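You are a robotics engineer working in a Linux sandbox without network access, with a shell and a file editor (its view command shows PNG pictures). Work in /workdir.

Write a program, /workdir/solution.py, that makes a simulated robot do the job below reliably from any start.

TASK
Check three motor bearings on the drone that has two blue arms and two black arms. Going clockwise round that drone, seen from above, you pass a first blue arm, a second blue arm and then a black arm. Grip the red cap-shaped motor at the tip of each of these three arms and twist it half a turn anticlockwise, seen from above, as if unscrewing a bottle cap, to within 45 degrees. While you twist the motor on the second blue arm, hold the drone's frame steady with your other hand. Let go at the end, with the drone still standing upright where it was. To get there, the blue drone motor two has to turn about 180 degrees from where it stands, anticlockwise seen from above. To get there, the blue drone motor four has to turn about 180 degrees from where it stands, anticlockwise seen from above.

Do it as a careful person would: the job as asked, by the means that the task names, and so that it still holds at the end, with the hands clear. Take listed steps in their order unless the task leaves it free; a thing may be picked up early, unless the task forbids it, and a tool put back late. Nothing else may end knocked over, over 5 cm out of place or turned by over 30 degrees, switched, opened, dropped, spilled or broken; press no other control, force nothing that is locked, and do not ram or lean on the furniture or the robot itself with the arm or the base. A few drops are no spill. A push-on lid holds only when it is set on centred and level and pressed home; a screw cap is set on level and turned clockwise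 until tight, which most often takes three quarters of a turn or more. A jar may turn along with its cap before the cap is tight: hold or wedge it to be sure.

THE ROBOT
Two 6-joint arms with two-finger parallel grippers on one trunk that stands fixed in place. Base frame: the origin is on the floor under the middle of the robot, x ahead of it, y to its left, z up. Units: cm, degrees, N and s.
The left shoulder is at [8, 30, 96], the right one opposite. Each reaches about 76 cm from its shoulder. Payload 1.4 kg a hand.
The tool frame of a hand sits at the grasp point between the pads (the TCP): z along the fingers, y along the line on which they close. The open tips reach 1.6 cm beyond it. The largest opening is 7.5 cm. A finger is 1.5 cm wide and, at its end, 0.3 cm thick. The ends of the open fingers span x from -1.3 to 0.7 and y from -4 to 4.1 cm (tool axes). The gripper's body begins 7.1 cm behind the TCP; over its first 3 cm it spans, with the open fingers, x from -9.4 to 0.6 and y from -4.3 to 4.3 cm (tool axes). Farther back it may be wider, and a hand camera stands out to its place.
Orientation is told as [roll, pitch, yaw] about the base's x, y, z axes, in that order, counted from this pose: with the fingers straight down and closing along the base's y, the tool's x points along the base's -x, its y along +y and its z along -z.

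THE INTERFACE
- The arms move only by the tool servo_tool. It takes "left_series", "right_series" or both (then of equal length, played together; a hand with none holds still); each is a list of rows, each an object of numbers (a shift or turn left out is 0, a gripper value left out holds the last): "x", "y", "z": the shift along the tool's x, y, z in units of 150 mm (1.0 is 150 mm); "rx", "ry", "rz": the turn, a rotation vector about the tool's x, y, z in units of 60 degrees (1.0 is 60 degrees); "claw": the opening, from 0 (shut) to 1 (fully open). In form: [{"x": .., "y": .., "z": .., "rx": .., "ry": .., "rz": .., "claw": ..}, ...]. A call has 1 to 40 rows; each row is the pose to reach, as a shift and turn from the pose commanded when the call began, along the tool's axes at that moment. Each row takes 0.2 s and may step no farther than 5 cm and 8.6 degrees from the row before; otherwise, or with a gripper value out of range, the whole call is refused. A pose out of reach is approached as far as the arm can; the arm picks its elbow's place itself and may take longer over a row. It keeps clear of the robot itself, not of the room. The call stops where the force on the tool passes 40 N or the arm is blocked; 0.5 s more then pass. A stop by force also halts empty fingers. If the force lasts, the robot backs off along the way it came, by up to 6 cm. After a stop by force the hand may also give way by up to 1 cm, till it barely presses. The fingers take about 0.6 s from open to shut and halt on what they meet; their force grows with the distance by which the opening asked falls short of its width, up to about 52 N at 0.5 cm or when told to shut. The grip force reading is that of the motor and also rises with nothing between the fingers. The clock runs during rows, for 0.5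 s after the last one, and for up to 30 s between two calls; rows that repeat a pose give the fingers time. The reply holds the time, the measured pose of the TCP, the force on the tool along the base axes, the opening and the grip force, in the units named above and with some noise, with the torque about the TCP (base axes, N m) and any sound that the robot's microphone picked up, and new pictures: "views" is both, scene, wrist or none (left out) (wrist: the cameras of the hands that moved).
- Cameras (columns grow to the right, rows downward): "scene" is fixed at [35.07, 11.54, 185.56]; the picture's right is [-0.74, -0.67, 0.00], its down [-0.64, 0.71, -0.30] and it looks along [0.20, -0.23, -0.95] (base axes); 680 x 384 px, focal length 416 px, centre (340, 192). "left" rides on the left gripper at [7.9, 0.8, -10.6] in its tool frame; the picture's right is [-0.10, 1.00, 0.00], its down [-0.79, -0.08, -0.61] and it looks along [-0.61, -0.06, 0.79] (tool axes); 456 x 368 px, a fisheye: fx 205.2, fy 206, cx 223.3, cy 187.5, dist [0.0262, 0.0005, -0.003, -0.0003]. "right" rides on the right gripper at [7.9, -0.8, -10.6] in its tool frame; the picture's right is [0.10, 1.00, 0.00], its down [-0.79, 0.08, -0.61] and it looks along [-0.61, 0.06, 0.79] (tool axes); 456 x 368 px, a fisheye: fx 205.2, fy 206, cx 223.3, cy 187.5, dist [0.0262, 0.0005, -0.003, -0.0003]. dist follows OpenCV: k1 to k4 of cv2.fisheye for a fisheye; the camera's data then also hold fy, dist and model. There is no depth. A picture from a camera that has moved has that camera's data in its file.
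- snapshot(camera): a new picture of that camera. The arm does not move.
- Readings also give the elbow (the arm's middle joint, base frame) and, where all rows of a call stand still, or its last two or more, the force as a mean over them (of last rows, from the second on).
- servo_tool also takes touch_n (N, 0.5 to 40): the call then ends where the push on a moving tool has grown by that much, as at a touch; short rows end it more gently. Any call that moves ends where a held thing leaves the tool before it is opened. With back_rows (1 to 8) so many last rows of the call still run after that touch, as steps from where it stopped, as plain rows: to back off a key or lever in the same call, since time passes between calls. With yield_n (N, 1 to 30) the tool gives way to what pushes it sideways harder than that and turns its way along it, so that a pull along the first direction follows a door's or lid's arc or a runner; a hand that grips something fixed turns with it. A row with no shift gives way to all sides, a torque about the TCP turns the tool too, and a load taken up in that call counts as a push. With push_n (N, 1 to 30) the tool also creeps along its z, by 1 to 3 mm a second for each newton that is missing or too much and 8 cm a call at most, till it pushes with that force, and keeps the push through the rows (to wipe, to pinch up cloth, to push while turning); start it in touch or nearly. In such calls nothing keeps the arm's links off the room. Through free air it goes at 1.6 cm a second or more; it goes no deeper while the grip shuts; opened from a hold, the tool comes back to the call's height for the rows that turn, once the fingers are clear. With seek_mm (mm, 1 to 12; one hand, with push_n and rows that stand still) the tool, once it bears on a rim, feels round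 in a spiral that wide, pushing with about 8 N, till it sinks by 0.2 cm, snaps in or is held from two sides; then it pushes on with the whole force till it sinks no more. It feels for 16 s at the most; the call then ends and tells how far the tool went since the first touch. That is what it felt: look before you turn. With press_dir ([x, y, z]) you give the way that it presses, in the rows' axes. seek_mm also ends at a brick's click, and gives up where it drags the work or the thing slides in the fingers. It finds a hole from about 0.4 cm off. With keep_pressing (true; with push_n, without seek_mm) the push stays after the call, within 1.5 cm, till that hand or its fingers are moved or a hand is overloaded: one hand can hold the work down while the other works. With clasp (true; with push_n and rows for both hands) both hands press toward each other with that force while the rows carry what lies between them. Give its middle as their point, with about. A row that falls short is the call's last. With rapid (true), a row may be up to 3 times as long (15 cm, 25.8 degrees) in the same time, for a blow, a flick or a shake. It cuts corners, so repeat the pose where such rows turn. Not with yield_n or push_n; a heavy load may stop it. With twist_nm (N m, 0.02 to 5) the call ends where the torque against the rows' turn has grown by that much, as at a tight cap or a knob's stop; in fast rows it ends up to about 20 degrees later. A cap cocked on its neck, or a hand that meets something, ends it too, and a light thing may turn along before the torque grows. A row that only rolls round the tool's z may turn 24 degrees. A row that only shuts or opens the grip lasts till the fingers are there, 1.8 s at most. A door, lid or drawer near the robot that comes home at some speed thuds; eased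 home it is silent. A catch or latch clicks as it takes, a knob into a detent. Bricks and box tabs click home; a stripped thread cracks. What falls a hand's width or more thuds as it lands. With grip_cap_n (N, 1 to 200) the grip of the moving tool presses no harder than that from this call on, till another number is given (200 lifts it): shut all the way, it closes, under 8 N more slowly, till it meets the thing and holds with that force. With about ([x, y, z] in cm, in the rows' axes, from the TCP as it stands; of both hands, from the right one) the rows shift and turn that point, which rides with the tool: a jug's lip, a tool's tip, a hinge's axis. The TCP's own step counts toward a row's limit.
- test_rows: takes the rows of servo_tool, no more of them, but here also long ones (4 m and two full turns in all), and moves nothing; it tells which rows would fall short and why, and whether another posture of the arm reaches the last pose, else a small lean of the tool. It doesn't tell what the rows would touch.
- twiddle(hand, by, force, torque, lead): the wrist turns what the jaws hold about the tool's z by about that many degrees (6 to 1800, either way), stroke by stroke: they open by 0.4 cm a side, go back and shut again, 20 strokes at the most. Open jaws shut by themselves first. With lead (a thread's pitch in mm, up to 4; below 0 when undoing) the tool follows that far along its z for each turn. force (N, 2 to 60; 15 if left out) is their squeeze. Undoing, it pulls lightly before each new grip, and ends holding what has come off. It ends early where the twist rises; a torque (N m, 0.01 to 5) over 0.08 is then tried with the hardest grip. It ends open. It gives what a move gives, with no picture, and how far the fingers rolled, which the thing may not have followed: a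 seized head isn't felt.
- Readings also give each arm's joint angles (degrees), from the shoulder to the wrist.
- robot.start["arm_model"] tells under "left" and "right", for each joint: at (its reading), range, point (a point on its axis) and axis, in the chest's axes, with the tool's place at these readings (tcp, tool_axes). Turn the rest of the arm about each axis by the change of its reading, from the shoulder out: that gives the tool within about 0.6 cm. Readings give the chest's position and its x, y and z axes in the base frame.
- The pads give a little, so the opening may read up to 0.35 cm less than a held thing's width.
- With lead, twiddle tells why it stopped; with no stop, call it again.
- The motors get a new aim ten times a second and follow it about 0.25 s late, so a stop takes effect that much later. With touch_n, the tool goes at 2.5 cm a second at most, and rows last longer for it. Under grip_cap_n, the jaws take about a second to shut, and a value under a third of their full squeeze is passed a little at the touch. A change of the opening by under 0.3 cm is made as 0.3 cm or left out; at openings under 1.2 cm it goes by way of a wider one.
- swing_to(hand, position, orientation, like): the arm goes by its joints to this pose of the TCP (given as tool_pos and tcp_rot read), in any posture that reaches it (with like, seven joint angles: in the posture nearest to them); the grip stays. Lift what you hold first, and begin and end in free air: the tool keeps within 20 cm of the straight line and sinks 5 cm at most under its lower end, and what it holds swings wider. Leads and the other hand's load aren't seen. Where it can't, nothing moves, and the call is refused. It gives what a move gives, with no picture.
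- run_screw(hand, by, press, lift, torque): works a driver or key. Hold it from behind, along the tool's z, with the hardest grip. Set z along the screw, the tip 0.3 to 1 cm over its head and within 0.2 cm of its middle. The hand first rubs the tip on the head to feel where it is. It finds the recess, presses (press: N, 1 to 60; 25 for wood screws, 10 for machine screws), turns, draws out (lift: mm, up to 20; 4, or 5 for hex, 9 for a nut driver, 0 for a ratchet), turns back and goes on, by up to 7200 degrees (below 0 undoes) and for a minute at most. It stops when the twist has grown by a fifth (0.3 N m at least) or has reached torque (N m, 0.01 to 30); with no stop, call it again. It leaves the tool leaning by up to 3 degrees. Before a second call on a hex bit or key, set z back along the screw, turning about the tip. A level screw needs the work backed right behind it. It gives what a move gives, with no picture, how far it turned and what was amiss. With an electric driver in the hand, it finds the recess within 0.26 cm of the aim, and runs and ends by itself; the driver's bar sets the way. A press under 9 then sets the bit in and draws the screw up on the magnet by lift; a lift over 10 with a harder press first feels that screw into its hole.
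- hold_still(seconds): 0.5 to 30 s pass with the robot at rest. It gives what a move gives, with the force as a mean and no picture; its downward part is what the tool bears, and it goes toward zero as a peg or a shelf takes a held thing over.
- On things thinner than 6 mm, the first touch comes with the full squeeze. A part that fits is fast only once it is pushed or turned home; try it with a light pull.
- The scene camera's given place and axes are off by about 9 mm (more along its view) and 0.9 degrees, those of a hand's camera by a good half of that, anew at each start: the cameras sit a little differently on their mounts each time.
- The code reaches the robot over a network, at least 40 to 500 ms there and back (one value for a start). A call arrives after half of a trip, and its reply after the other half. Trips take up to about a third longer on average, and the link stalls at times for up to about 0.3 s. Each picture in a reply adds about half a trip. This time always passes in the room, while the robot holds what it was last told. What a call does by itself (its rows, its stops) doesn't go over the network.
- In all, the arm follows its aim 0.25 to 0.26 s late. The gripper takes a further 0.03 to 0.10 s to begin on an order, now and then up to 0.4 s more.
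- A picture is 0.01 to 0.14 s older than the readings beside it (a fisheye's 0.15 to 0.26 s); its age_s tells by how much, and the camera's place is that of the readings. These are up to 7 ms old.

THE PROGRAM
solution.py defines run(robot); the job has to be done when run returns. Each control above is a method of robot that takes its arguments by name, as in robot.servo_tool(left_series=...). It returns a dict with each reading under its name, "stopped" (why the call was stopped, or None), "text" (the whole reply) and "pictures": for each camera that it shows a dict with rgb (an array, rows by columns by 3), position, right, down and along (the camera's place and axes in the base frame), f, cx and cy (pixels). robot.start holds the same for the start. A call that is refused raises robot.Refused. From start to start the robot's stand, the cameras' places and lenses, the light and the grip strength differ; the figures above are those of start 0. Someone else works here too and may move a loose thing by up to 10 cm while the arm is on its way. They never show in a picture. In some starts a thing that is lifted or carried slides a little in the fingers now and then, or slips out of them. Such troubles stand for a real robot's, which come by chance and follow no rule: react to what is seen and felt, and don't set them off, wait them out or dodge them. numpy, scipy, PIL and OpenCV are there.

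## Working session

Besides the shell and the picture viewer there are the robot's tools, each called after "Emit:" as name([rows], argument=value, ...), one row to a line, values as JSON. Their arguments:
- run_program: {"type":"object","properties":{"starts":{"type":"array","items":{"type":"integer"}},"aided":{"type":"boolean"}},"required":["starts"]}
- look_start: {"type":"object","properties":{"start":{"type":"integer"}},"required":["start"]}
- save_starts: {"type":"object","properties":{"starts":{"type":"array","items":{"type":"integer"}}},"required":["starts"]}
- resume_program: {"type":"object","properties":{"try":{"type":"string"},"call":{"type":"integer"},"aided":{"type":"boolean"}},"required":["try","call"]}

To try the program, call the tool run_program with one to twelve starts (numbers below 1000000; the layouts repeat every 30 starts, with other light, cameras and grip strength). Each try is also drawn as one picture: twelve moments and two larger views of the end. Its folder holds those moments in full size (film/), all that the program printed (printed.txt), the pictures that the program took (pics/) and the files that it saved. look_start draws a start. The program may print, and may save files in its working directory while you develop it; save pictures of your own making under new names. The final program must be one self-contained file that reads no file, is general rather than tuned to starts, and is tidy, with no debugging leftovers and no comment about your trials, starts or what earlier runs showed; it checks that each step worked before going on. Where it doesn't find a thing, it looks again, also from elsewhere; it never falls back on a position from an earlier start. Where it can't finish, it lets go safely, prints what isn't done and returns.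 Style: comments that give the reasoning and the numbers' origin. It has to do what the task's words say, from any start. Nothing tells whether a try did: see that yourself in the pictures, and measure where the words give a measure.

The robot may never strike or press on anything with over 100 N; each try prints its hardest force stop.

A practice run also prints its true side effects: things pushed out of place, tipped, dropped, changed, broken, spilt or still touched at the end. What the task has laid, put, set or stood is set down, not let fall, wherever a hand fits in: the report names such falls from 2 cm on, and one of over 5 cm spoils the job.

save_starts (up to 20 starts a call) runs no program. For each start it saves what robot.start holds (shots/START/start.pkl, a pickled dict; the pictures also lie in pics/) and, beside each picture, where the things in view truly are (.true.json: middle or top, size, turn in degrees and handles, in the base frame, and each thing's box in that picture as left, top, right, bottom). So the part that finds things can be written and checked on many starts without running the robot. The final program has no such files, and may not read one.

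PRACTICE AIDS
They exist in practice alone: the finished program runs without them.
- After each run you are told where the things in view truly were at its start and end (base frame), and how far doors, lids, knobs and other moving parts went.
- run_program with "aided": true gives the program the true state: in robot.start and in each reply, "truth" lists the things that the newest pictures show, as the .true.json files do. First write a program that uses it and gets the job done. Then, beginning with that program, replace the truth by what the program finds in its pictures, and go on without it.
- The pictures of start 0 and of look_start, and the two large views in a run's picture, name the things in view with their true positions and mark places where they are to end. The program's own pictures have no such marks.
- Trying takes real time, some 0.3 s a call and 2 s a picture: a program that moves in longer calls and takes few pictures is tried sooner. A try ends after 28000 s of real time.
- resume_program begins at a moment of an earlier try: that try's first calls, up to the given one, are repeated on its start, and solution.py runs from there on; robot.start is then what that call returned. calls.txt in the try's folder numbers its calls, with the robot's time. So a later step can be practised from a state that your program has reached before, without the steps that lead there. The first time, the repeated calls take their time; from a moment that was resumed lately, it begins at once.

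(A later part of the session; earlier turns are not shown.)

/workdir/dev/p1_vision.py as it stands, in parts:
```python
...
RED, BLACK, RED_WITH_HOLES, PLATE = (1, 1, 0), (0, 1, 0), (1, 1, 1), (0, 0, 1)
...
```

View /workdir/pics/a.png

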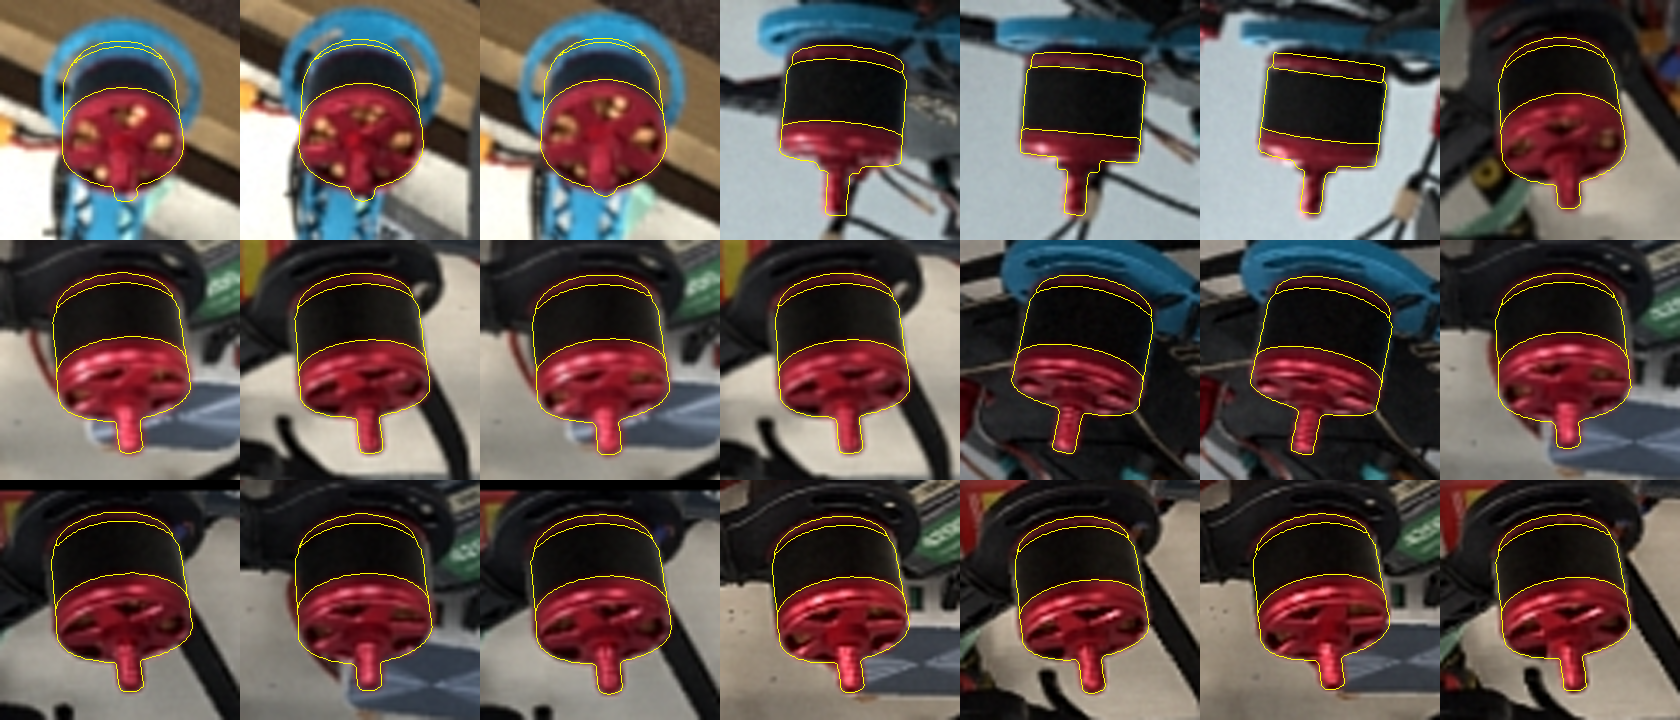

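```bash
cd /workdir; ls; ls dev runs; cat dev/build.sh; cat dev/p1_vision.py
```

```text
dev
pics
runs
shots
solution.py
start0
dev:
an1.py
base.py
build.sh
chk.py
dim.py
kin.py
p1_vision.py
p2_arm.py
p3_task.py
reach.py
reach2.py
sheet.py
sol.py
t_dims.py
t_f3.py
t_fit.py
t_fit2.py
t_plate.py
t_scene.py
tips.py
vis.py
wrap.py

runs:
003_start0
004_start0
004_start1
004_start2
005_start3
006_start3
cd /workdir; cat dev/p1_vision.py dev/p2_arm.py dev/p3_task.py > solution.py; cp solution.py dev/sol.py; [ "$1" = final ] || cat dev/wrap.py >> solution.py; python3 -c "import solution"
"""Twist three motors of the blue-armed drone half a turn anticlockwise.

The scene camera tells roughly where the drone stands. The joint readings are
centimetres off at long reach, so each hand finds its motor in its own camera,
relative to its own fingertips. The far motors cannot be reached with the fingers
pointing down; every motor is therefore pinched from the side and turned in a few
strokes, the hand swinging about the motor's axis.

Units: cm, degrees, N. "Heading" is the direction in which the fingers point, seen
from above; "lean" is their angle from straight down.
"""
from collections import namedtuple
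from itertools import permutations

import cv2
import numpy as np
from scipy.optimize import least_squares
from scipy.spatial.transform import Rotation

UP = np.array([0.0, 0.0, 1.0])
FINGERS_DOWN = np.diag([-1.0, 1.0, -1.0])      # tool axes at roll = pitch = yaw = 0

# The drone's shape as it stands on its legs: the middle of each motor's red cap,
# from the point where the arms cross, with the blue arms towards -x and -y.
CAPS = {"first blue": np.array([8.35, -18.8, 2.25]),
        "second blue": np.array([-22.65, -7.5, 0.35]),
        "black": np.array([-8.35, 18.8, -2.25])}
SHAFT_AXIS = np.array([-0.02, 0.11, 0.99])     # its legs leave the drone 6 degrees aslant
ARM_DROP = 2.2                                 # an arm's top lies this far under its cap

# A motor as stacked cylinders, measured in close-up pictures: (radius, bottom, top,
# paint), heights from the middle of the cap. A paint is (red, motor, not foretold).
RED, BLACK, RED_WITH_HOLES, PLATE = (1, 1, 0), (0, 1, 0), (1, 1, 1), (0, 0, 1)
MOTOR_PARTS = [(2.15, -2.70, -2.12, PLATE),    # the arm's tip
               (1.34, -2.12, -1.67, RED),      # fixed base ring
               (1.40, -1.67, -0.26, BLACK),    # band of the bell
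               (1.40, -0.26, 0.31, RED),       # cap
               (1.15, 0.31, 0.32, RED_WITH_HOLES),
               (0.51, 0.32, 0.61, RED),        # nut
               (0.24, 0.61, 1.74, RED)]        # shaft

# The outermost point of a finger's silhouette: tool x and z, and how far it lies
# outside the pad's face.
TIP_X, TIP_Z, TIP_OUTSET = 0.5, 1.45, 0.15


class Trouble(Exception):
    """A step did not work; the message says what was seen or felt."""


# ---------------------------------------------------------------- geometry

def unit(v):
    v = np.asarray(v, float)
    return v / np.linalg.norm(v, axis=-1, keepdims=True)


def turn(axis, degrees):
    """Rotation matrix about a unit axis."""
    return Rotation.from_rotvec(np.asarray(axis, float) * np.radians(degrees)).as_matrix()


def rotvec(matrix):
    """Rotation vector of a matrix, in degrees."""
    return Rotation.from_matrix(matrix).as_rotvec(degrees=True)


def bearing(v):
    """Direction of a vector seen from above, anticlockwise from the base's x."""
    return np.degrees(np.arctan2(v[1], v[0]))


def hand_axes(shaft, heading, lean):
    """Tool axes that close square to the shaft, with this heading and lean about it."""
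    tilt = Rotation.align_vectors([shaft], [UP])[0].as_matrix()
    return tilt @ turn(UP, heading) @ turn([0, 1, 0], -lean) @ FINGERS_DOWN


class Drone(namedtuple("Drone", "hub yaw")):
    """Where the drone stands: the crossing of its arms and its turn about the vertical."""

    def place(self, local):
        return self.hub + np.asarray(local) @ turn(UP, self.yaw).T

    def cap(self, name):
        return self.place(CAPS[name])

    @property
    def shaft(self):
        return turn(UP, self.yaw) @ unit(SHAFT_AXIS)


# ---------------------------------------------------------------- pictures

class View:
    """One picture with its camera; points are in the base frame unless called local."""

    def __init__(self, picture, shift=0.0):
        self.rgb = np.asarray(picture["rgb"])
        self.origin = np.asarray(picture["position"], float) + shift
        self.axes = np.array([picture["right"], picture["down"], picture["along"]], float).T
        self.focal = np.array([picture["f"], picture.get("fy", picture["f"])])
        self.centre = np.array([picture["cx"], picture["cy"]])
        self.fisheye = picture.get("dist")

    def _stretch(self, angle):
        return 1 + sum(k * angle ** (2 * i + 2) for i, k in enumerate(self.fisheye))

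    def pixel(self, points):
        local = (np.asarray(points) - self.origin) @ self.axes
        side, ahead = local[..., :2], local[..., 2:]
        if self.fisheye is None:
            return self.centre + self.focal * side / np.maximum(ahead, 1e-6)
        off = np.maximum(np.linalg.norm(side, axis=-1, keepdims=True), 1e-9)
        angle = np.arctan2(off, ahead)
        return self.centre + self.focal * side / off * angle * self._stretch(angle)

    def ray(self, pixels):
        side = (np.asarray(pixels, float) - self.centre) / self.focal
        off = np.maximum(np.linalg.norm(side, axis=-1, keepdims=True), 1e-9)
        angle = np.arctan(off)
        if self.fisheye is not None:
            for _ in range(6):
                angle = off / self._stretch(angle)
        return np.concatenate([side / off * np.sin(angle), np.cos(angle)], -1) @ self.axes.T

    def sample(self, image, points):
        """Values of a one-channel image at these points; 0 outside the picture."""
        u, v = np.round(self.pixel(points)).astype(int).T
        inside = (u >= 0) & (v >= 0) & (u < image.shape[1]) & (v < image.shape[0])
        return inside * image[v * inside, u * inside]

    def red(self):
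        """How much of each pixel is the motors' red, 0 to 1.

        Orange and brown have more green than blue, which is taken off. Dividing by
        the strongest red close by puts the value 0.5 on the true edge, whatever the
        light and the blur.
        """
        r, g, b = self.rgb.astype(np.float32).transpose(2, 0, 1)
        chroma = cv2.GaussianBlur(r - g - np.maximum(g - b, 0), (0, 0), 0.6)
        close_by = np.ones((5, 5), np.uint8)
        is_red = cv2.dilate((chroma > 0.36 * (r + 25)).astype(np.uint8), close_by)
        return is_red * np.clip(chroma / np.maximum(0.85 * cv2.dilate(chroma, close_by), 20), 0, 1)

    def blue(self):
        """Pixels of the arms' sky blue (OpenCV hue near 100), widened over the lattice."""
        mask = cv2.inRange(cv2.cvtColor(self.rgb, cv2.COLOR_RGB2HSV), (90, 85, 60), (110, 255, 255))
        return cv2.dilate(mask, np.ones((3, 3), np.uint8)) > 0


def arm_points(drone, name):
    """Points along the top of one arm, from beside the motor to near the hub."""
    return drone.place(np.outer(np.linspace(0.85, 0.4, 12), CAPS[name])) - ARM_DROP * drone.shaft


def find_drone(view):
    """The drone's stand from one picture, or None.

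    Every ordered pair of red spots is tried as the two blue arms' motors, which fixes
    the drone's place, height and turn. The right pair has both arms blue and a third
    red spot at the tip of the black arm that follows them clockwise.
    """
    mask = cv2.morphologyEx((view.red() > 0.5).astype(np.uint8), cv2.MORPH_CLOSE, np.ones((3, 3), np.uint8))
    _, _, stats, middles = cv2.connectedComponentsWithStats(mask)
    spots = middles[1:][stats[1:, cv2.CC_STAT_AREA] >= 12]
    if len(spots) < 3:
        return None
    rays, blue = view.ray(spots), view.blue()
    span = CAPS["second blue"] - CAPS["first blue"]
    best, best_score = None, 0.0
    for i, j in permutations(np.flatnonzero(rays[:, 2] < -0.1), 2):
        # With the first cap at depth d under the camera, the caps lie d * a + b apart
        # on the level; that must be their known distance.
        first, second = rays[i] / -rays[i, 2], rays[j] / -rays[j, 2]
        a, b = (second - first)[:2], -span[2] * second[:2]
        depth = np.roots([a @ a, 2 * a @ b, b @ b - span[:2] @ span[:2]]).real.max()
        yaw = bearing(depth * a + b) - bearing(span)
        drone = Drone(view.origin + depth * first - turn(UP, yaw) @ CAPS["first blue"], yaw)
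        if not 60 < drone.hub[2] < 120:        # no bench is lower or higher than that
            continue
        blueness = min(view.sample(blue, arm_points(drone, n)).mean() for n in ("first blue", "second blue"))
        to_black = drone.cap("black") - view.origin
        misses = np.linalg.norm(np.cross(rays, to_black), axis=1)
        score = blueness - 0.1 * misses.min()
        if blueness > 0.5 and misses.min() < 3.0 and score > best_score:
            best, best_score = (drone, rays[[i, j, misses.argmin()]]), score
    if best is None:
        return None
    drone, sight = best
    caps = np.array(list(CAPS.values()))
    fit = least_squares(lambda x: (unit(Drone(x[:3], x[3]).place(caps) - view.origin) - sight).ravel(),
                        [*drone.hub, drone.yaw])
    return Drone(fit.x[:3], (fit.x[3] + 180) % 360 - 180)


def draw_motor(view, cap, shaft, box):
    """The motor's model in the box (left, top, width, height) of a picture.

    Gives three layers: the share of each pixel that is red, that is motor, and that
    cannot be foretold.
    """
    fine = 4
    across = unit(np.cross(shaft, cap - view.origin))
    angles = np.linspace(0, 2 * np.pi, 28, endpoint=False)
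    ring = np.outer(np.cos(angles), across) + np.outer(np.sin(angles), np.cross(shaft, across))
    eye = (view.origin - cap) @ shaft
    canvas = np.zeros((box[3] * fine, box[2] * fine, 3), np.uint8)
    # Parts nearer to the camera's level hide those farther from it.
    for radius, bottom, top, paint in sorted(MOTOR_PARTS, key=lambda p: -max(p[1] - eye, eye - p[2])):
        rims = cap + np.concatenate([radius * ring + bottom * shaft, radius * ring + top * shaft])
        outline = ((view.pixel(rims) - box[:2] + 0.5) * fine - 0.5) * 16
        cv2.fillConvexPoly(canvas, cv2.convexHull(outline.round().astype(np.int32)), paint, shift=4)
    return cv2.resize(canvas.astype(np.float32), (int(box[2]), int(box[3])), interpolation=cv2.INTER_AREA)


def box_round(view, cap, size):
    """A square of pixels that reaches `size` cm to each side of the cap."""
    half = int(size * view.focal[0] / np.linalg.norm(cap - view.origin)) + 1
    return np.array([*(view.pixel(cap).round().astype(int) - half), 2 * half, 2 * half])


def cut(image, box):
    """The box out of the image, black where it overhangs."""
    move = np.float32([[1, 0, -box[0]], [0, 1, -box[1]]])
    return cv2.warpAffine(image, move, (int(box[2]), int(box[3])), flags=cv2.INTER_NEAREST)


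def motor_evidence(view, red, drawn, box, margin):
    """What the picture says of the model's first two layers, and how much each pixel counts.

    Red counts on the motor and `margin` pixels round it. The outline counts where the
    background is lighter than the motor, whose red and black both have little green.
    """
    round_it = np.ones((2 * margin + 1,) * 2, np.uint8)
    near = cv2.dilate(drawn[..., 1], round_it)
    in_picture = cut(np.ones_like(red), box)
    green = cut(view.rgb[..., 1], box).astype(np.float32)
    light, dark = cv2.dilate(green, round_it), cv2.erode(green, round_it)
    solid = np.clip((light - green) / np.maximum(light - dark, 1), 0, 1)
    on_outline = (near - cv2.erode(drawn[..., 1], round_it)) * (1 - cv2.dilate(drawn[..., 2], round_it))
    background = cv2.dilate(green * (drawn[..., 1] == 0), round_it)
    contrast = np.clip((background - dark - 40) / 60, 0, 1)
    weight = np.dstack([near * (1 - drawn[..., 2]), on_outline * contrast]) * in_picture[..., None]
    return np.dstack([cut(red, box), solid]), weight


def fit_motor(view, red, cap, shaft):
    """Move the motor's model onto the picture: (cap, shaft, likeness up to 1).

    Its size in the picture gives the distance. The unknowns are counted in steps
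    that each shift the outline by about half a pixel.
    """
    distance = np.linalg.norm(cap - view.origin)
    along = unit(cap - view.origin)
    across = unit(np.cross(shaft, along))
    steps = np.array([across, np.cross(along, across), 10 * along]) * distance * 0.5 / view.focal[0]
    box = box_round(view, cap, 3.6)

    def posed(x):
        return cap + x[:3] @ steps, turn(along, 1.5 * x[3]) @ turn(across, 1.5 * x[4]) @ shaft

    def misfit(x):
        error = (draw_motor(view, *posed(x), box)[..., :2] - seen) * weight
        return cv2.GaussianBlur(error, (0, 0), margin / 2).ravel()

    x = np.zeros(5)
    prior = np.diag([0, 0, 0, 0.05, 0.3])      # the readings give the shaft to a few degrees
    for margin in (4, 3, 2, 2):
        seen, weight = motor_evidence(view, red, draw_motor(view, *posed(x), box), box, margin)
        slopes = np.array([(misfit(x + e) - misfit(x - e)) / 2 for e in np.eye(5)]).T
        for _ in range(3):
            step = np.linalg.solve(slopes.T @ slopes + prior + 0.01 * np.eye(5), slopes.T @ misfit(x) + prior @ x)
            x -= np.clip(step, -3, 3)
    drawn, seen, weight = draw_motor(view, *posed(x), box)[..., 0], seen[..., 0], weight[..., 0]
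    likeness = 2 * (drawn * seen * weight).sum() / (((drawn ** 2 + seen ** 2) * weight).sum() + 1e-6)
    return (*posed(x), likeness)


def on_blue_arm(view, cap, shaft):
    """Whether the plate under this motor is blue."""
    return cut(view.blue().astype(np.float32), box_round(view, cap - ARM_DROP * shaft, 2.3)).mean() > 0.05


def find_motor(view, expected, shaft, within, blue):
    """(cap, shaft) of the red motor nearest to where it is expected, or None.

    It must lie within that distance and, if blue, stand on a blue plate: the
    neighbouring drones have the same motors on black arms.
    """
    red = view.red()
    area = box_round(view, expected, 3.0 + within)
    searched = cv2.GaussianBlur(cut(red, area), (0, 0), 1.5)
    distance = np.linalg.norm(expected - view.origin)
    found = []
    for nearer in (0.0, 0.6 * within, -0.6 * within):
        cap = expected - nearer * unit(expected - view.origin)
        box = box_round(view, cap, 2.5)
        pattern = cv2.GaussianBlur(draw_motor(view, cap, shaft, box)[..., 0], (0, 0), 1.5)
        common = 2 * cv2.matchTemplate(searched, pattern, cv2.TM_CCORR)
        match = common / (common + cv2.matchTemplate(searched, pattern, cv2.TM_SQDIFF))
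        for _ in range(3):
            _, peak, _, corner = cv2.minMaxLoc(match)
            if peak < 0.4:
                break
            cv2.circle(match, corner, int(box[2]) // 2, 0.0, -1)
            ray = view.ray(view.pixel(cap) + area[:2] + corner - box[:2])
            place, axis, likeness = fit_motor(view, red, view.origin + (distance - nearer) * ray, shaft)
            miss = np.linalg.norm(place - expected)
            if likeness > 0.7 and miss < within and (not blue or on_blue_arm(view, place, axis)):
                found.append((miss, place, axis))
        if found:
            return min(found, key=lambda f: f[0])[1:]
    return None


def find_fingertip(view, expected):
    """Pixel of a dark fingertip that points up the picture before a light background, or None."""
    fine, half = 4, 22                         # the mount's error moves a tip by up to 15 pixels
    box = np.array([*(view.pixel(expected).round().astype(int) - half), 2 * half, 2 * half])
    grey = cv2.resize(cut(cv2.cvtColor(view.rgb, cv2.COLOR_RGB2GRAY), box), None, fx=fine, fy=fine,
                      interpolation=cv2.INTER_CUBIC)
    dark, light = np.percentile(grey, [2, 60])
    count, labels, stats, _ = cv2.connectedComponentsWithStats((grey < (dark + light) / 2).astype(np.uint8))
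    rooted = [k for k in range(1, count) if (labels[-1] == k).any()]
    if light < 1.5 * dark or not rooted:
        return None
    rows, columns = np.nonzero(labels == max(rooted, key=lambda k: stats[k, cv2.CC_STAT_AREA]))
    tip = rows < rows.min() + 2 * fine
    if rows.min() == 0:
        return None
    return box[:2] + (np.array([columns[tip].mean(), rows[tip].mean()]) + 0.5) / fine - 0.5


def mount_error(view, tcp, axes, opening):
    """How far a hand's camera truly sits from its given place, in tool axes, or None.

    The rays to the two fingertips must pass through their known places.
    """
    lhs, rhs = [], []
    for side in (-1, 1):
        tip = tcp + axes @ [TIP_X, side * (opening / 2 + TIP_OUTSET), TIP_Z]
        pixel = find_fingertip(view, tip)
        if pixel is None:
            return None
        ray = view.ray(pixel)
        square = np.eye(3) - np.outer(ray, ray)
        lhs.append(square)
        rhs.append(square @ (tip - view.origin))
    lhs, rhs = np.concatenate(lhs), np.concatenate(rhs)
    shift = np.linalg.lstsq(lhs, rhs, rcond=None)[0]
    # Three times the mount's usual error, or rays that miss, mean that these were no tips.
    if np.linalg.norm(shift) > 1.6 or np.abs(lhs @ shift - rhs).max() > 0.12:
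        return None
    return axes.T @ shift
```

```bash
cd /workdir; cat dev/p2_arm.py; cat dev/p3_task.py; cat dev/wrap.py
```

```text
# ---------------------------------------------------------------- arms

MOVING_JOINTS = [0, 1, 3, 4, 5, 6]             # the third of the seven listed joints is fixed
ELBOW = 2
# Straighter than this, the joints' friction reads as 40 N on the tool and stops the arm.
LEAST_ELBOW_BEND = 28.0
# Degrees by which friction makes each joint trail its command; three quarters of
# the usual lag, so that making up for it does not overshoot.
JOINT_LAG = np.array([0.18, 0.6, 0.4, 0.4, 0.33, 0.27])
FULL_OPENING = 7.5


class Arm:
    """One arm: its kinematics, its moves and its camera."""

    def __init__(self, robot, side):
        self.robot, self.side = robot, side
        self.reply = robot.start
        model = robot.start["arm_model"][side]
        chest, frame = np.array(robot.start["chest position"]), np.array(robot.start["chest axes"]).T
        self.zero = np.array(model["at"])[MOVING_JOINTS]
        self.limits = np.array(model["range"])[MOVING_JOINTS].T
        self.pivots = chest + np.array(model["point"])[MOVING_JOINTS] @ frame.T
        self.hinges = unit(np.array(model["axis"])[MOVING_JOINTS]) @ frame.T
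        self.zero_tcp = chest + frame @ model["tcp"]
        self.zero_axes = Rotation.from_matrix(frame @ np.array(model["tool_axes"]).T).as_matrix()
        self.trailing = np.zeros(6)            # each joint's last direction of travel, -1 to 1
        self.camera_shift = np.zeros(3)

    def reading(self, name):
        return self.reply[f"{self.side}_{name}"]

    @property
    def joints(self):
        return np.array(self.reading("joint angles"))[MOVING_JOINTS]

    @property
    def tcp(self):
        return np.array(self.reading("tool_pos"))

    @property
    def axes(self):
        return Rotation.from_euler("xyz", self.reading("tcp_rot"), degrees=True).as_matrix() @ FINGERS_DOWN

    def forward(self, joints):
        """TCP, tool axes, and each joint's pivot and hinge at these joint angles."""
        spin, shift, pivots, hinges = np.eye(3), np.zeros(3), [], []
        for pivot, hinge, angle in zip(self.pivots, self.hinges, joints - self.zero):
            pivots.append(spin @ pivot + shift)
            hinges.append(spin @ hinge)
            step = turn(hinges[-1], angle)
            spin, shift = step @ spin, step @ (shift - pivots[-1]) + pivots[-1]
        return spin @ self.zero_tcp + shift, spin @ self.zero_axes, np.array(pivots), np.array(hinges)

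    def inverse(self, tcp, axes, joints):
        """Joint angles for this pose, starting from the given ones; None if out of safe reach."""
        lever = 20.0                           # cm per radian, about the hand's length
        for _ in range(60):
            at, at_axes, pivots, hinges = self.forward(joints)
            error = np.concatenate([tcp - at, lever * np.radians(rotvec(axes @ at_axes.T))])
            if np.linalg.norm(error) < 0.005:
                return joints if joints[ELBOW] >= LEAST_ELBOW_BEND else None
            slopes = np.concatenate([np.cross(hinges, at - pivots).T, lever * hinges.T])
            step = np.degrees(np.linalg.solve(slopes.T @ slopes + np.eye(6), slopes.T @ error))
            joints = np.clip(joints + step * min(1.0, 20 / np.abs(step).max()), *self.limits)
        return None

    def send(self, rows, **options):
        self.reply = self.robot.servo_tool(**{f"{self.side}_series": rows}, **options)
        if self.reply["stopped"]:
            self.trailing = np.zeros(6)        # a stop makes the measured pose the commanded one
            raise Trouble(f"the {self.side} arm was {self.reply['stopped']}")

    def move(self, tcp, axes, pace=2.0, opening=None):
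        """Take the TCP along a straight line to this pose, at `pace` cm or twice as many degrees a row.

        A joint that reverses must first take up its lag, so that much is added to its
        command; otherwise the hand would bob by 1.5 cm when the shoulder turns back.
        """
        joints = self.joints
        start, start_axes = self.forward(joints)[:2]
        shift, swing = tcp - self.tcp, rotvec(self.axes.T @ axes)
        count = int(np.ceil(max(np.linalg.norm(shift), np.linalg.norm(swing) / 2, 0.01) / pace))
        trailing, commands = self.trailing, []
        for share in np.arange(1, count + 1) / count:
            aim = self.inverse(start + share * shift, start_axes @ turn(swing, share), joints)
            if aim is None:
                raise Trouble(f"the {self.side} arm cannot reach {np.round(tcp, 1)}")
            trailing = np.clip(trailing + (aim - joints) / 0.15, -1, 1)
            joints = aim
            commands.append(self.forward(aim + JOINT_LAG * (trailing - self.trailing))[:2])
        self.trailing = trailing
        commands.append(commands[-1])          # lets the arm come to rest
        for first in range(0, len(commands), 40):
            rows = []
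            for at, at_axes in commands[first:first + 40]:
                values = [*start_axes.T @ (at - start) / 15, *rotvec(start_axes.T @ at_axes) / 60]
                rows.append(dict(zip(("x", "y", "z", "rx", "ry", "rz"), map(float, values))))
                if opening is not None:
                    rows[-1]["claw"] = opening / FULL_OPENING
            self.send(rows)
            start, start_axes = at, at_axes

    def settle(self, tcp, axes, tolerance=0.15):
        """Nudge the TCP till its reading is at this place."""
        for _ in range(5):
            if np.linalg.norm(tcp - self.tcp) < tolerance:
                break
            self.move(tcp, axes, pace=1.0)

    def jaws(self, opening, **options):
        """Open or shut the fingers and wait for them; gives the opening reached."""
        self.send([{"claw": opening / FULL_OPENING}] * 2, **options)
        return self.reading("gripper_width")

    def look(self):
        picture = self.robot.snapshot(camera=self.side)["pictures"][self.side]
        return View(picture, self.axes @ self.camera_shift)


# ---------------------------------------------------------------- the job

Grip = namedtuple("Grip", "side lean first last")
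GRIPS = {"first blue": Grip("right", 80, -22, 8),
         "second blue": Grip("right", 70, 10, 70),
         "black": Grip("left", 70, -10, 35)}
PINCH_DROP = 0.35
PINCH_AHEAD = 0.2
SWING_OPENING = 5.2
GRIP_FORCE = 20


def ready_pose(arm):
    return np.array([45.0, arm.pivots[0][1], 108.0]), hand_axes(UP, 0, 70)


def go_ready(arm):
    arm.move(*ready_pose(arm), pace=2.5, opening=FULL_OPENING)


def calibrate(arm):
    shift = mount_error(arm.look(), arm.tcp, arm.axes, arm.reading("gripper_width"))
    print('calib', arm.side, shift)
    arm.camera_shift = shift


def level(shaft, heading):
    return hand_axes(shaft, heading, 90)[:, 2]


def sight(arm, name, cap, shaft, within):
    found = find_motor(arm.look(), cap, shaft, within, "blue" in name)
    if found is None:
        raise Trouble(f"the {arm.side} hand does not see the motor on the {name} arm")
    print('  sight', name, found[0], found[0]-cap, 'axis', rotvec(Rotation.align_vectors([arm.axes.T@found[1]],[arm.axes.T@shaft])[0].as_matrix()), 'in tool', arm.axes.T@(found[0]-arm.tcp))
    return found[0]


def pinch_pose(cap, shaft, heading, lean):
    axes = hand_axes(shaft, heading, lean)
    return cap - PINCH_DROP * shaft - PINCH_AHEAD * axes[:, 2], axes


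def approach(arm, name, drone, heading, lean):
    cap, shaft = drone.cap(name), drone.shaft
    ahead = level(shaft, heading)
    arm.move(cap - 11 * ahead + 10 * UP, hand_axes(shaft, heading, 65), pace=2.5)
    cap = sight(arm, name, cap, shaft, 6.5)
    arm.move(cap - 5 * ahead + 4.5 * UP, hand_axes(shaft, heading, (lean + 70) / 2))
    return sight(arm, name, cap, shaft, 3.0)


def withdraw(arm, shaft):
    back = -unit(arm.axes[:, 2] * [1, 1, 0])
    arm.move(arm.tcp + 3 * back + 3.5 * UP, arm.axes, pace=1.5)
    arm.move(arm.tcp + 7 * back + 8 * UP, hand_axes(shaft, bearing(-back), 65))
    go_ready(arm)


def twist(arm, name, drone):
    grip, shaft = GRIPS[name], drone.shaft
    cap = approach(arm, name, drone, (grip.first + grip.last) / 2, grip.lean)
    arm.jaws(SWING_OPENING)
    tcp, axes = pinch_pose(cap, shaft, grip.last, grip.lean)
    arm.move(tcp + 1.0 * shaft - 1.0 * axes[:, 2], axes, pace=1.0)
    turned = 0.0
    while turned < 175:
        end_cap = sight(arm, name, cap, shaft, 2.0)
        arm.move(*pinch_pose(end_cap, shaft, grip.first, grip.lean), pace=1.5)
        cap = sight(arm, name, end_cap, shaft, 2.0)
        arm.settle(*pinch_pose(cap, shaft, grip.first, grip.lean))
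        print(' settled', arm.tcp - pinch_pose(cap, shaft, grip.first, grip.lean)[0], arm.joints)
        width = arm.jaws(0.0, grip_cap_n=GRIP_FORCE)
        before = arm.axes
        print(' gripped', width, arm.reading('grasp_force'), arm.tcp - pinch_pose(cap, shaft, grip.first, grip.lean)[0], arm.reading('contact_force'))
        stroke = min(grip.last - grip.first, 180 - turned)
        share = stroke / (grip.last - grip.first)
        goal = pinch_pose(cap + share * (end_cap - cap), shaft, grip.first + stroke, grip.lean)
        arm.move(*goal, pace=1.5)
        turned += rotvec(arm.axes @ before.T) @ shaft
        print(' turned', turned, arm.reading('gripper_width'), arm.tcp - goal[0], arm.reading('contact_force'))
        arm.jaws(SWING_OPENING)
        print(' opened', arm.reading('gripper_width'), arm.tcp - goal[0])
    withdraw(arm, shaft)


def run(robot):
    arms = {side: Arm(robot, side) for side in ("left", "right")}
    drone = find_drone(View(robot.start["pictures"]["scene"]))
    for arm in arms.values():
        go_ready(arm)
        calibrate(arm)
    for name, grip in GRIPS.items():
        twist(arms[grip.side], name, drone)


import pickle
np.set_printoptions(precision=2, suppress=True, linewidth=200)
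_run = run
class _Spy:
    def __init__(s, robot):
        s._r = robot; s.start = robot.start; s.Refused = robot.Refused; s.log = [('start', {}, robot.start)]; s.last = None
    def __getattr__(s, n):
        f = getattr(s._r, n)
        def g(**kw):
            r = f(**kw); s.log.append((n, kw, r))
            if r.get('truth'):
                T = {x['name']: x for x in r['truth']}
                d = T.get('blue-armed drone')
                now = (d and (d['centre'], d['yaw'], d['tilt']), [(k.split()[-1], v['centre'], v['now']) for k, v in T.items() if 'blue drone motor' in k])
                if now != s.last: print('      TRUE', len(s.log) - 1, *now)
                s.last = now
            return r
        return g
def run(robot):
    spy = _Spy(robot)
    try: _run(spy)
    finally: pickle.dump(spy.log, open('log.pkl', 'wb'))
```

```bash
cd /workdir; python3 - <<'E'
s=open('dev/p1_vision.py').read()
old=s[s.index("MOTOR_PARTS = ["):s.index("# The outermost point")]
new='''MOTOR_PARTS = [(2.15, -2.60, -2.00, PLATE),    # the arm's tip
               (1.31, -2.00, -1.63, RED),      # fixed base ring
               (1.40, -1.63, -0.25, BLACK),    # band of the bell
               (1.41, -0.25, 0.31, RED),       # cap
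               (1.15, 0.31, 0.32, RED_WITH_HOLES),
               (0.50, 0.32, 0.62, RED),        # nut
               (0.25, 0.62, 1.67, RED)]        # shaft

'''
s=s.replace(old,new)
open('dev/p1_vision.py','w').write(s)
E
sh dev/build.sh
```

```text
(no output)
```

Emit:
run_program(starts=[3], aided=true)

```text
start 3: the program ran to its end; ended at 242 s after 139 calls; force stops 0; side effects: none; picture: runs/007_start3/film.png
truly, at the start (base frame, cm): blue-armed drone middle [64.4, -2.8, 88.0], turned -90.0 degrees; blue drone motor one middle [41.7, -10.1, 90.8], turned to -0.0 degrees (shut 0.0, open 360.0); blue drone motor two middle [56.0, 16.2, 88.2], turned to 0.0 degrees (shut 0.0, open 360.0); blue drone motor four middle [72.7, -21.4, 92.7], turned to -0.0 degrees (shut 0.0, open 360.0); long usb cable middle [54.8, 33.1, 77.9]; two-pin plug middle [55.0, -32.7, 76.7], turned -86.0 degrees; adapter cord middle [55.0, -24.4, 76.6]; small battery red lead middle [56.5, 31.4, 76.4]; small battery black lead middle [56.9, 31.3, 76.5]; short usb cable middle [57.8, 32.3, 77.5]; green-label battery middle [59.8, 25.2, 77.5], turned 168.0 degrees; slim battery middle [56.6, 17.9, 77.7], turned 168.0 degrees; small battery plug middle [60.5, 32.8, 76.4], turned -96.0 degrees; big battery middle [59.5, 20.6, 77.8], turned 162.0 degrees; short cable small plug middle [54.0, 45.9, 76.3], turned 0.0 degrees; small battery middle [61.7, 28.7, 77.0], turned 174.0 degrees
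truly, at the end (base frame, cm): blue-armed drone middle [64.6, -2.6, 88.0], turned -90.0 degrees; blue drone motor one middle [41.9, -9.8, 90.8], turned to 185.5 degrees (shut 0.0, open 360.0); blue drone motor two middle [56.3, 16.5, 88.2], turned to 181.3 degrees (shut 0.0, open 360.0); blue drone motor four middle [72.8, -21.2, 92.7], turned to 159.4 degrees (shut 0.0, open 360.0); skid drone motor three middle [65.9, -28.2, 90.1], turned to 0.0 degrees (shut 0.0, open 360.0); long usb cable middle [54.8, 33.1, 77.9]; silver-nut propeller middle [64.4, 10.4, 92.2], turned -90.0 degrees; two-pin plug middle [55.0, -32.7, 76.7], turned -86.0 degrees; black drone motor one middle [64.4, 10.4, 90.0], turned to -0.0 degrees (shut 0.0, open 360.0); adapter cord middle [55.0, -24.4, 76.6]; short usb cable middle [57.8, 32.3, 77.5]; small battery red lead middle [56.5, 31.4, 76.4]; small battery black lead middle [56.9, 31.3, 76.5]; green-label battery middle [59.8, 25.2, 77.5], turned 168.0 degrees; slim battery middle [56.6, 17.9, 77.7], turned 168.0 degrees; big battery middle [59.5, 20.6, 77.8], turned 162.0 degrees
truly, parts that move: blue drone motor one turns from 0 (shut) to 360 (open) degrees: -0 at the start, -0 to 185.5 on the way, 185.5 at the end; blue drone motor two turns from 0 (shut) to 360 (open) degrees: 0 at the start, -0.9 to 181.3 on the way, 181.3 at the end; blue drone motor four turns from 0 (shut) to 360 (open) degrees: -0 at the start, -1.6 to 159.4 on the way, 159.4 at the end; skid drone motor three turns from 0 (shut) to 360 (open) degrees: 0 at the start, 0 to 0 on the way, 0 at the end; printer power key slides from 0 (shut) to 2 (open) mm: -0 at the start, -0 to -0 on the way, -0 at the end; black drone motor one turns from 0 (shut) to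 360 (open) degrees: -0 at the start, -0 to -0 on the way, -0 at the end; skid drone motor one turns from 0 (shut) to 360 (open) degrees: 0 at the start, 0 to 0 on the way, 0 at the end; black drone motor two turns from 0 (shut) to 360 (open) degrees: -0 at the start, -0 to -0 on the way, -0 at the end
64.1, -2.7, 88.0], -88.0, 0) [('one', [41.7, -10.7, 90.8], 185.5), ('two', [55.2, 16.0, 88.2], 44.7), ('four', [73.0, -21.0, 92.7], 159.4)]
 turned 45.55354533573778 2.67 [-0.09  0.11  0.07] [-4.5, 4.3, 0.7]
 opened 5.17 [-0.06  0.1   0.2 ]
  sight black [56.32 16.49 88.99] [ 0.24  0.57 -0.21] axis [ 1.35 -2.22 -3.71] in tool [-0.43 -0.07  0.21]
  sight black [56.06 15.94 89.21] [-0.26 -0.55  0.21] axis [ 1.07  0.73 -2.92] in tool [-0.3  -0.54 -0.01]
 settled [-0.09 -0.08 -0.12] [ 16.5  26.7 126.5 -45.2  93.9   7.7]
      TRUE 115 ([64.1, -2.7, 88.0], -88.0, 0) [('one', [41.7, -10.7, 90.8], 185.5), ('two', [55.2, 16.0, 88.2], 44.5), ('four', [73.0, -21.0, 92.7], 159.4)]
 gripped 2.75 16.0 [-0.36 -0.04 -0.5 ] [1.9, -0.7, 0.1]
      TRUE 116 ([64.3, -2.6, 88.0], -89.0, 0) [('one', [41.8, -10.3, 90.8], 185.5), ('two', [55.7, 16.2, 88.2], 91.3), ('four', [73.0, -21.1, 92.7], 159.4)]
 turned 90.68657480106845 2.74 [ 0.05 -0.09 -0.51] [-3.4, 2.9, -0.1]
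 opened 5.25 [-0.02  0.04 -0.33]
  sight black [56.86 16.71 89.04] [ 0.8   0.77 -0.17] axis [ 1.45 -2.98 -4.  ] in tool [-0.87 -0.22  0.46]
  sight black [56.26 16.17 89.14] [-0.6  -0.54  0.1 ] axis [ 1.45  1.1  -4.1 ] in tool [ 0.19 -0.49 -0.32]
 settled [-0.01 -0.11  0.1 ] [ 16.1  27.  126.2 -45.5  93.8   7.8]
      TRUE 123 ([64.3, -2.6, 88.0], -89.0, 0) [('one', [41.8, -10.3, 90.8], 185.5), ('two', [55.7, 16.2, 88.2], 91.2), ('four', [73.0, -21.1, 92.7], 159.4)]
 gripped 2.72 16.4 [-0.02 -0.16  0.1 ] [1.5, -0.3, -0.3]
      TRUE 124 ([64.5, -2.6, 88.0], -90.0, 0) [('one', [41.9, -9.9, 90.8], 185.5), ('two', [56.2, 16.4, 88.2], 137.3), ('four', [72.9, -21.2, 92.7], 159.4)]
 turned 135.87915869269497 2.72 [ 0.07 -0.03 -0.11] [-5.2, 3.7, -0.2]
 opened 5.22 [ 0.07 -0.04 -0.1 ]
  sight black [57.35 16.87 88.95] [ 1.09  0.7  -0.19] axis [ 1.34 -1.82 -3.56] in tool [-0.51 -0.08  0.5 ]
  sight black [57.   16.37 89.2 ] [-0.35 -0.5   0.25] axis [ 1.4   0.29 -3.84] in tool [-0.5  -0.48 -0.06]
 settled [-0.05 -0.1  -0.08] [ 15.5  28.1 124.5 -44.8  93.2   7.4]
      TRUE 134 ([64.5, -2.6, 88.0], -90.0, 0) [('one', [41.9, -9.9, 90.8], 185.5), ('two', [56.2, 16.4, 88.2], 136.9), ('four', [72.8, -21.2, 92.7], 159.4)]
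 gripped 2.7 16.9 [-0.06 -0.13 -0.09] [0.9, 0.1, -0.1]
      TRUE 135 ([64.6, -2.6, 88.0], -90.0, 0) [('one', [41.9, -9.8, 90.8], 185.5), ('two', [56.3, 16.5, 88.2], 181.3), ('four', [72.8, -21.2, 92.7], 159.4)]
 turned 179.98595659947887 2.7 [-0.16 -0.01 -0.12] [-4.9, 3.2, -0.3]
 opened 5.2 [ 0.02 -0.01  0.17]
```

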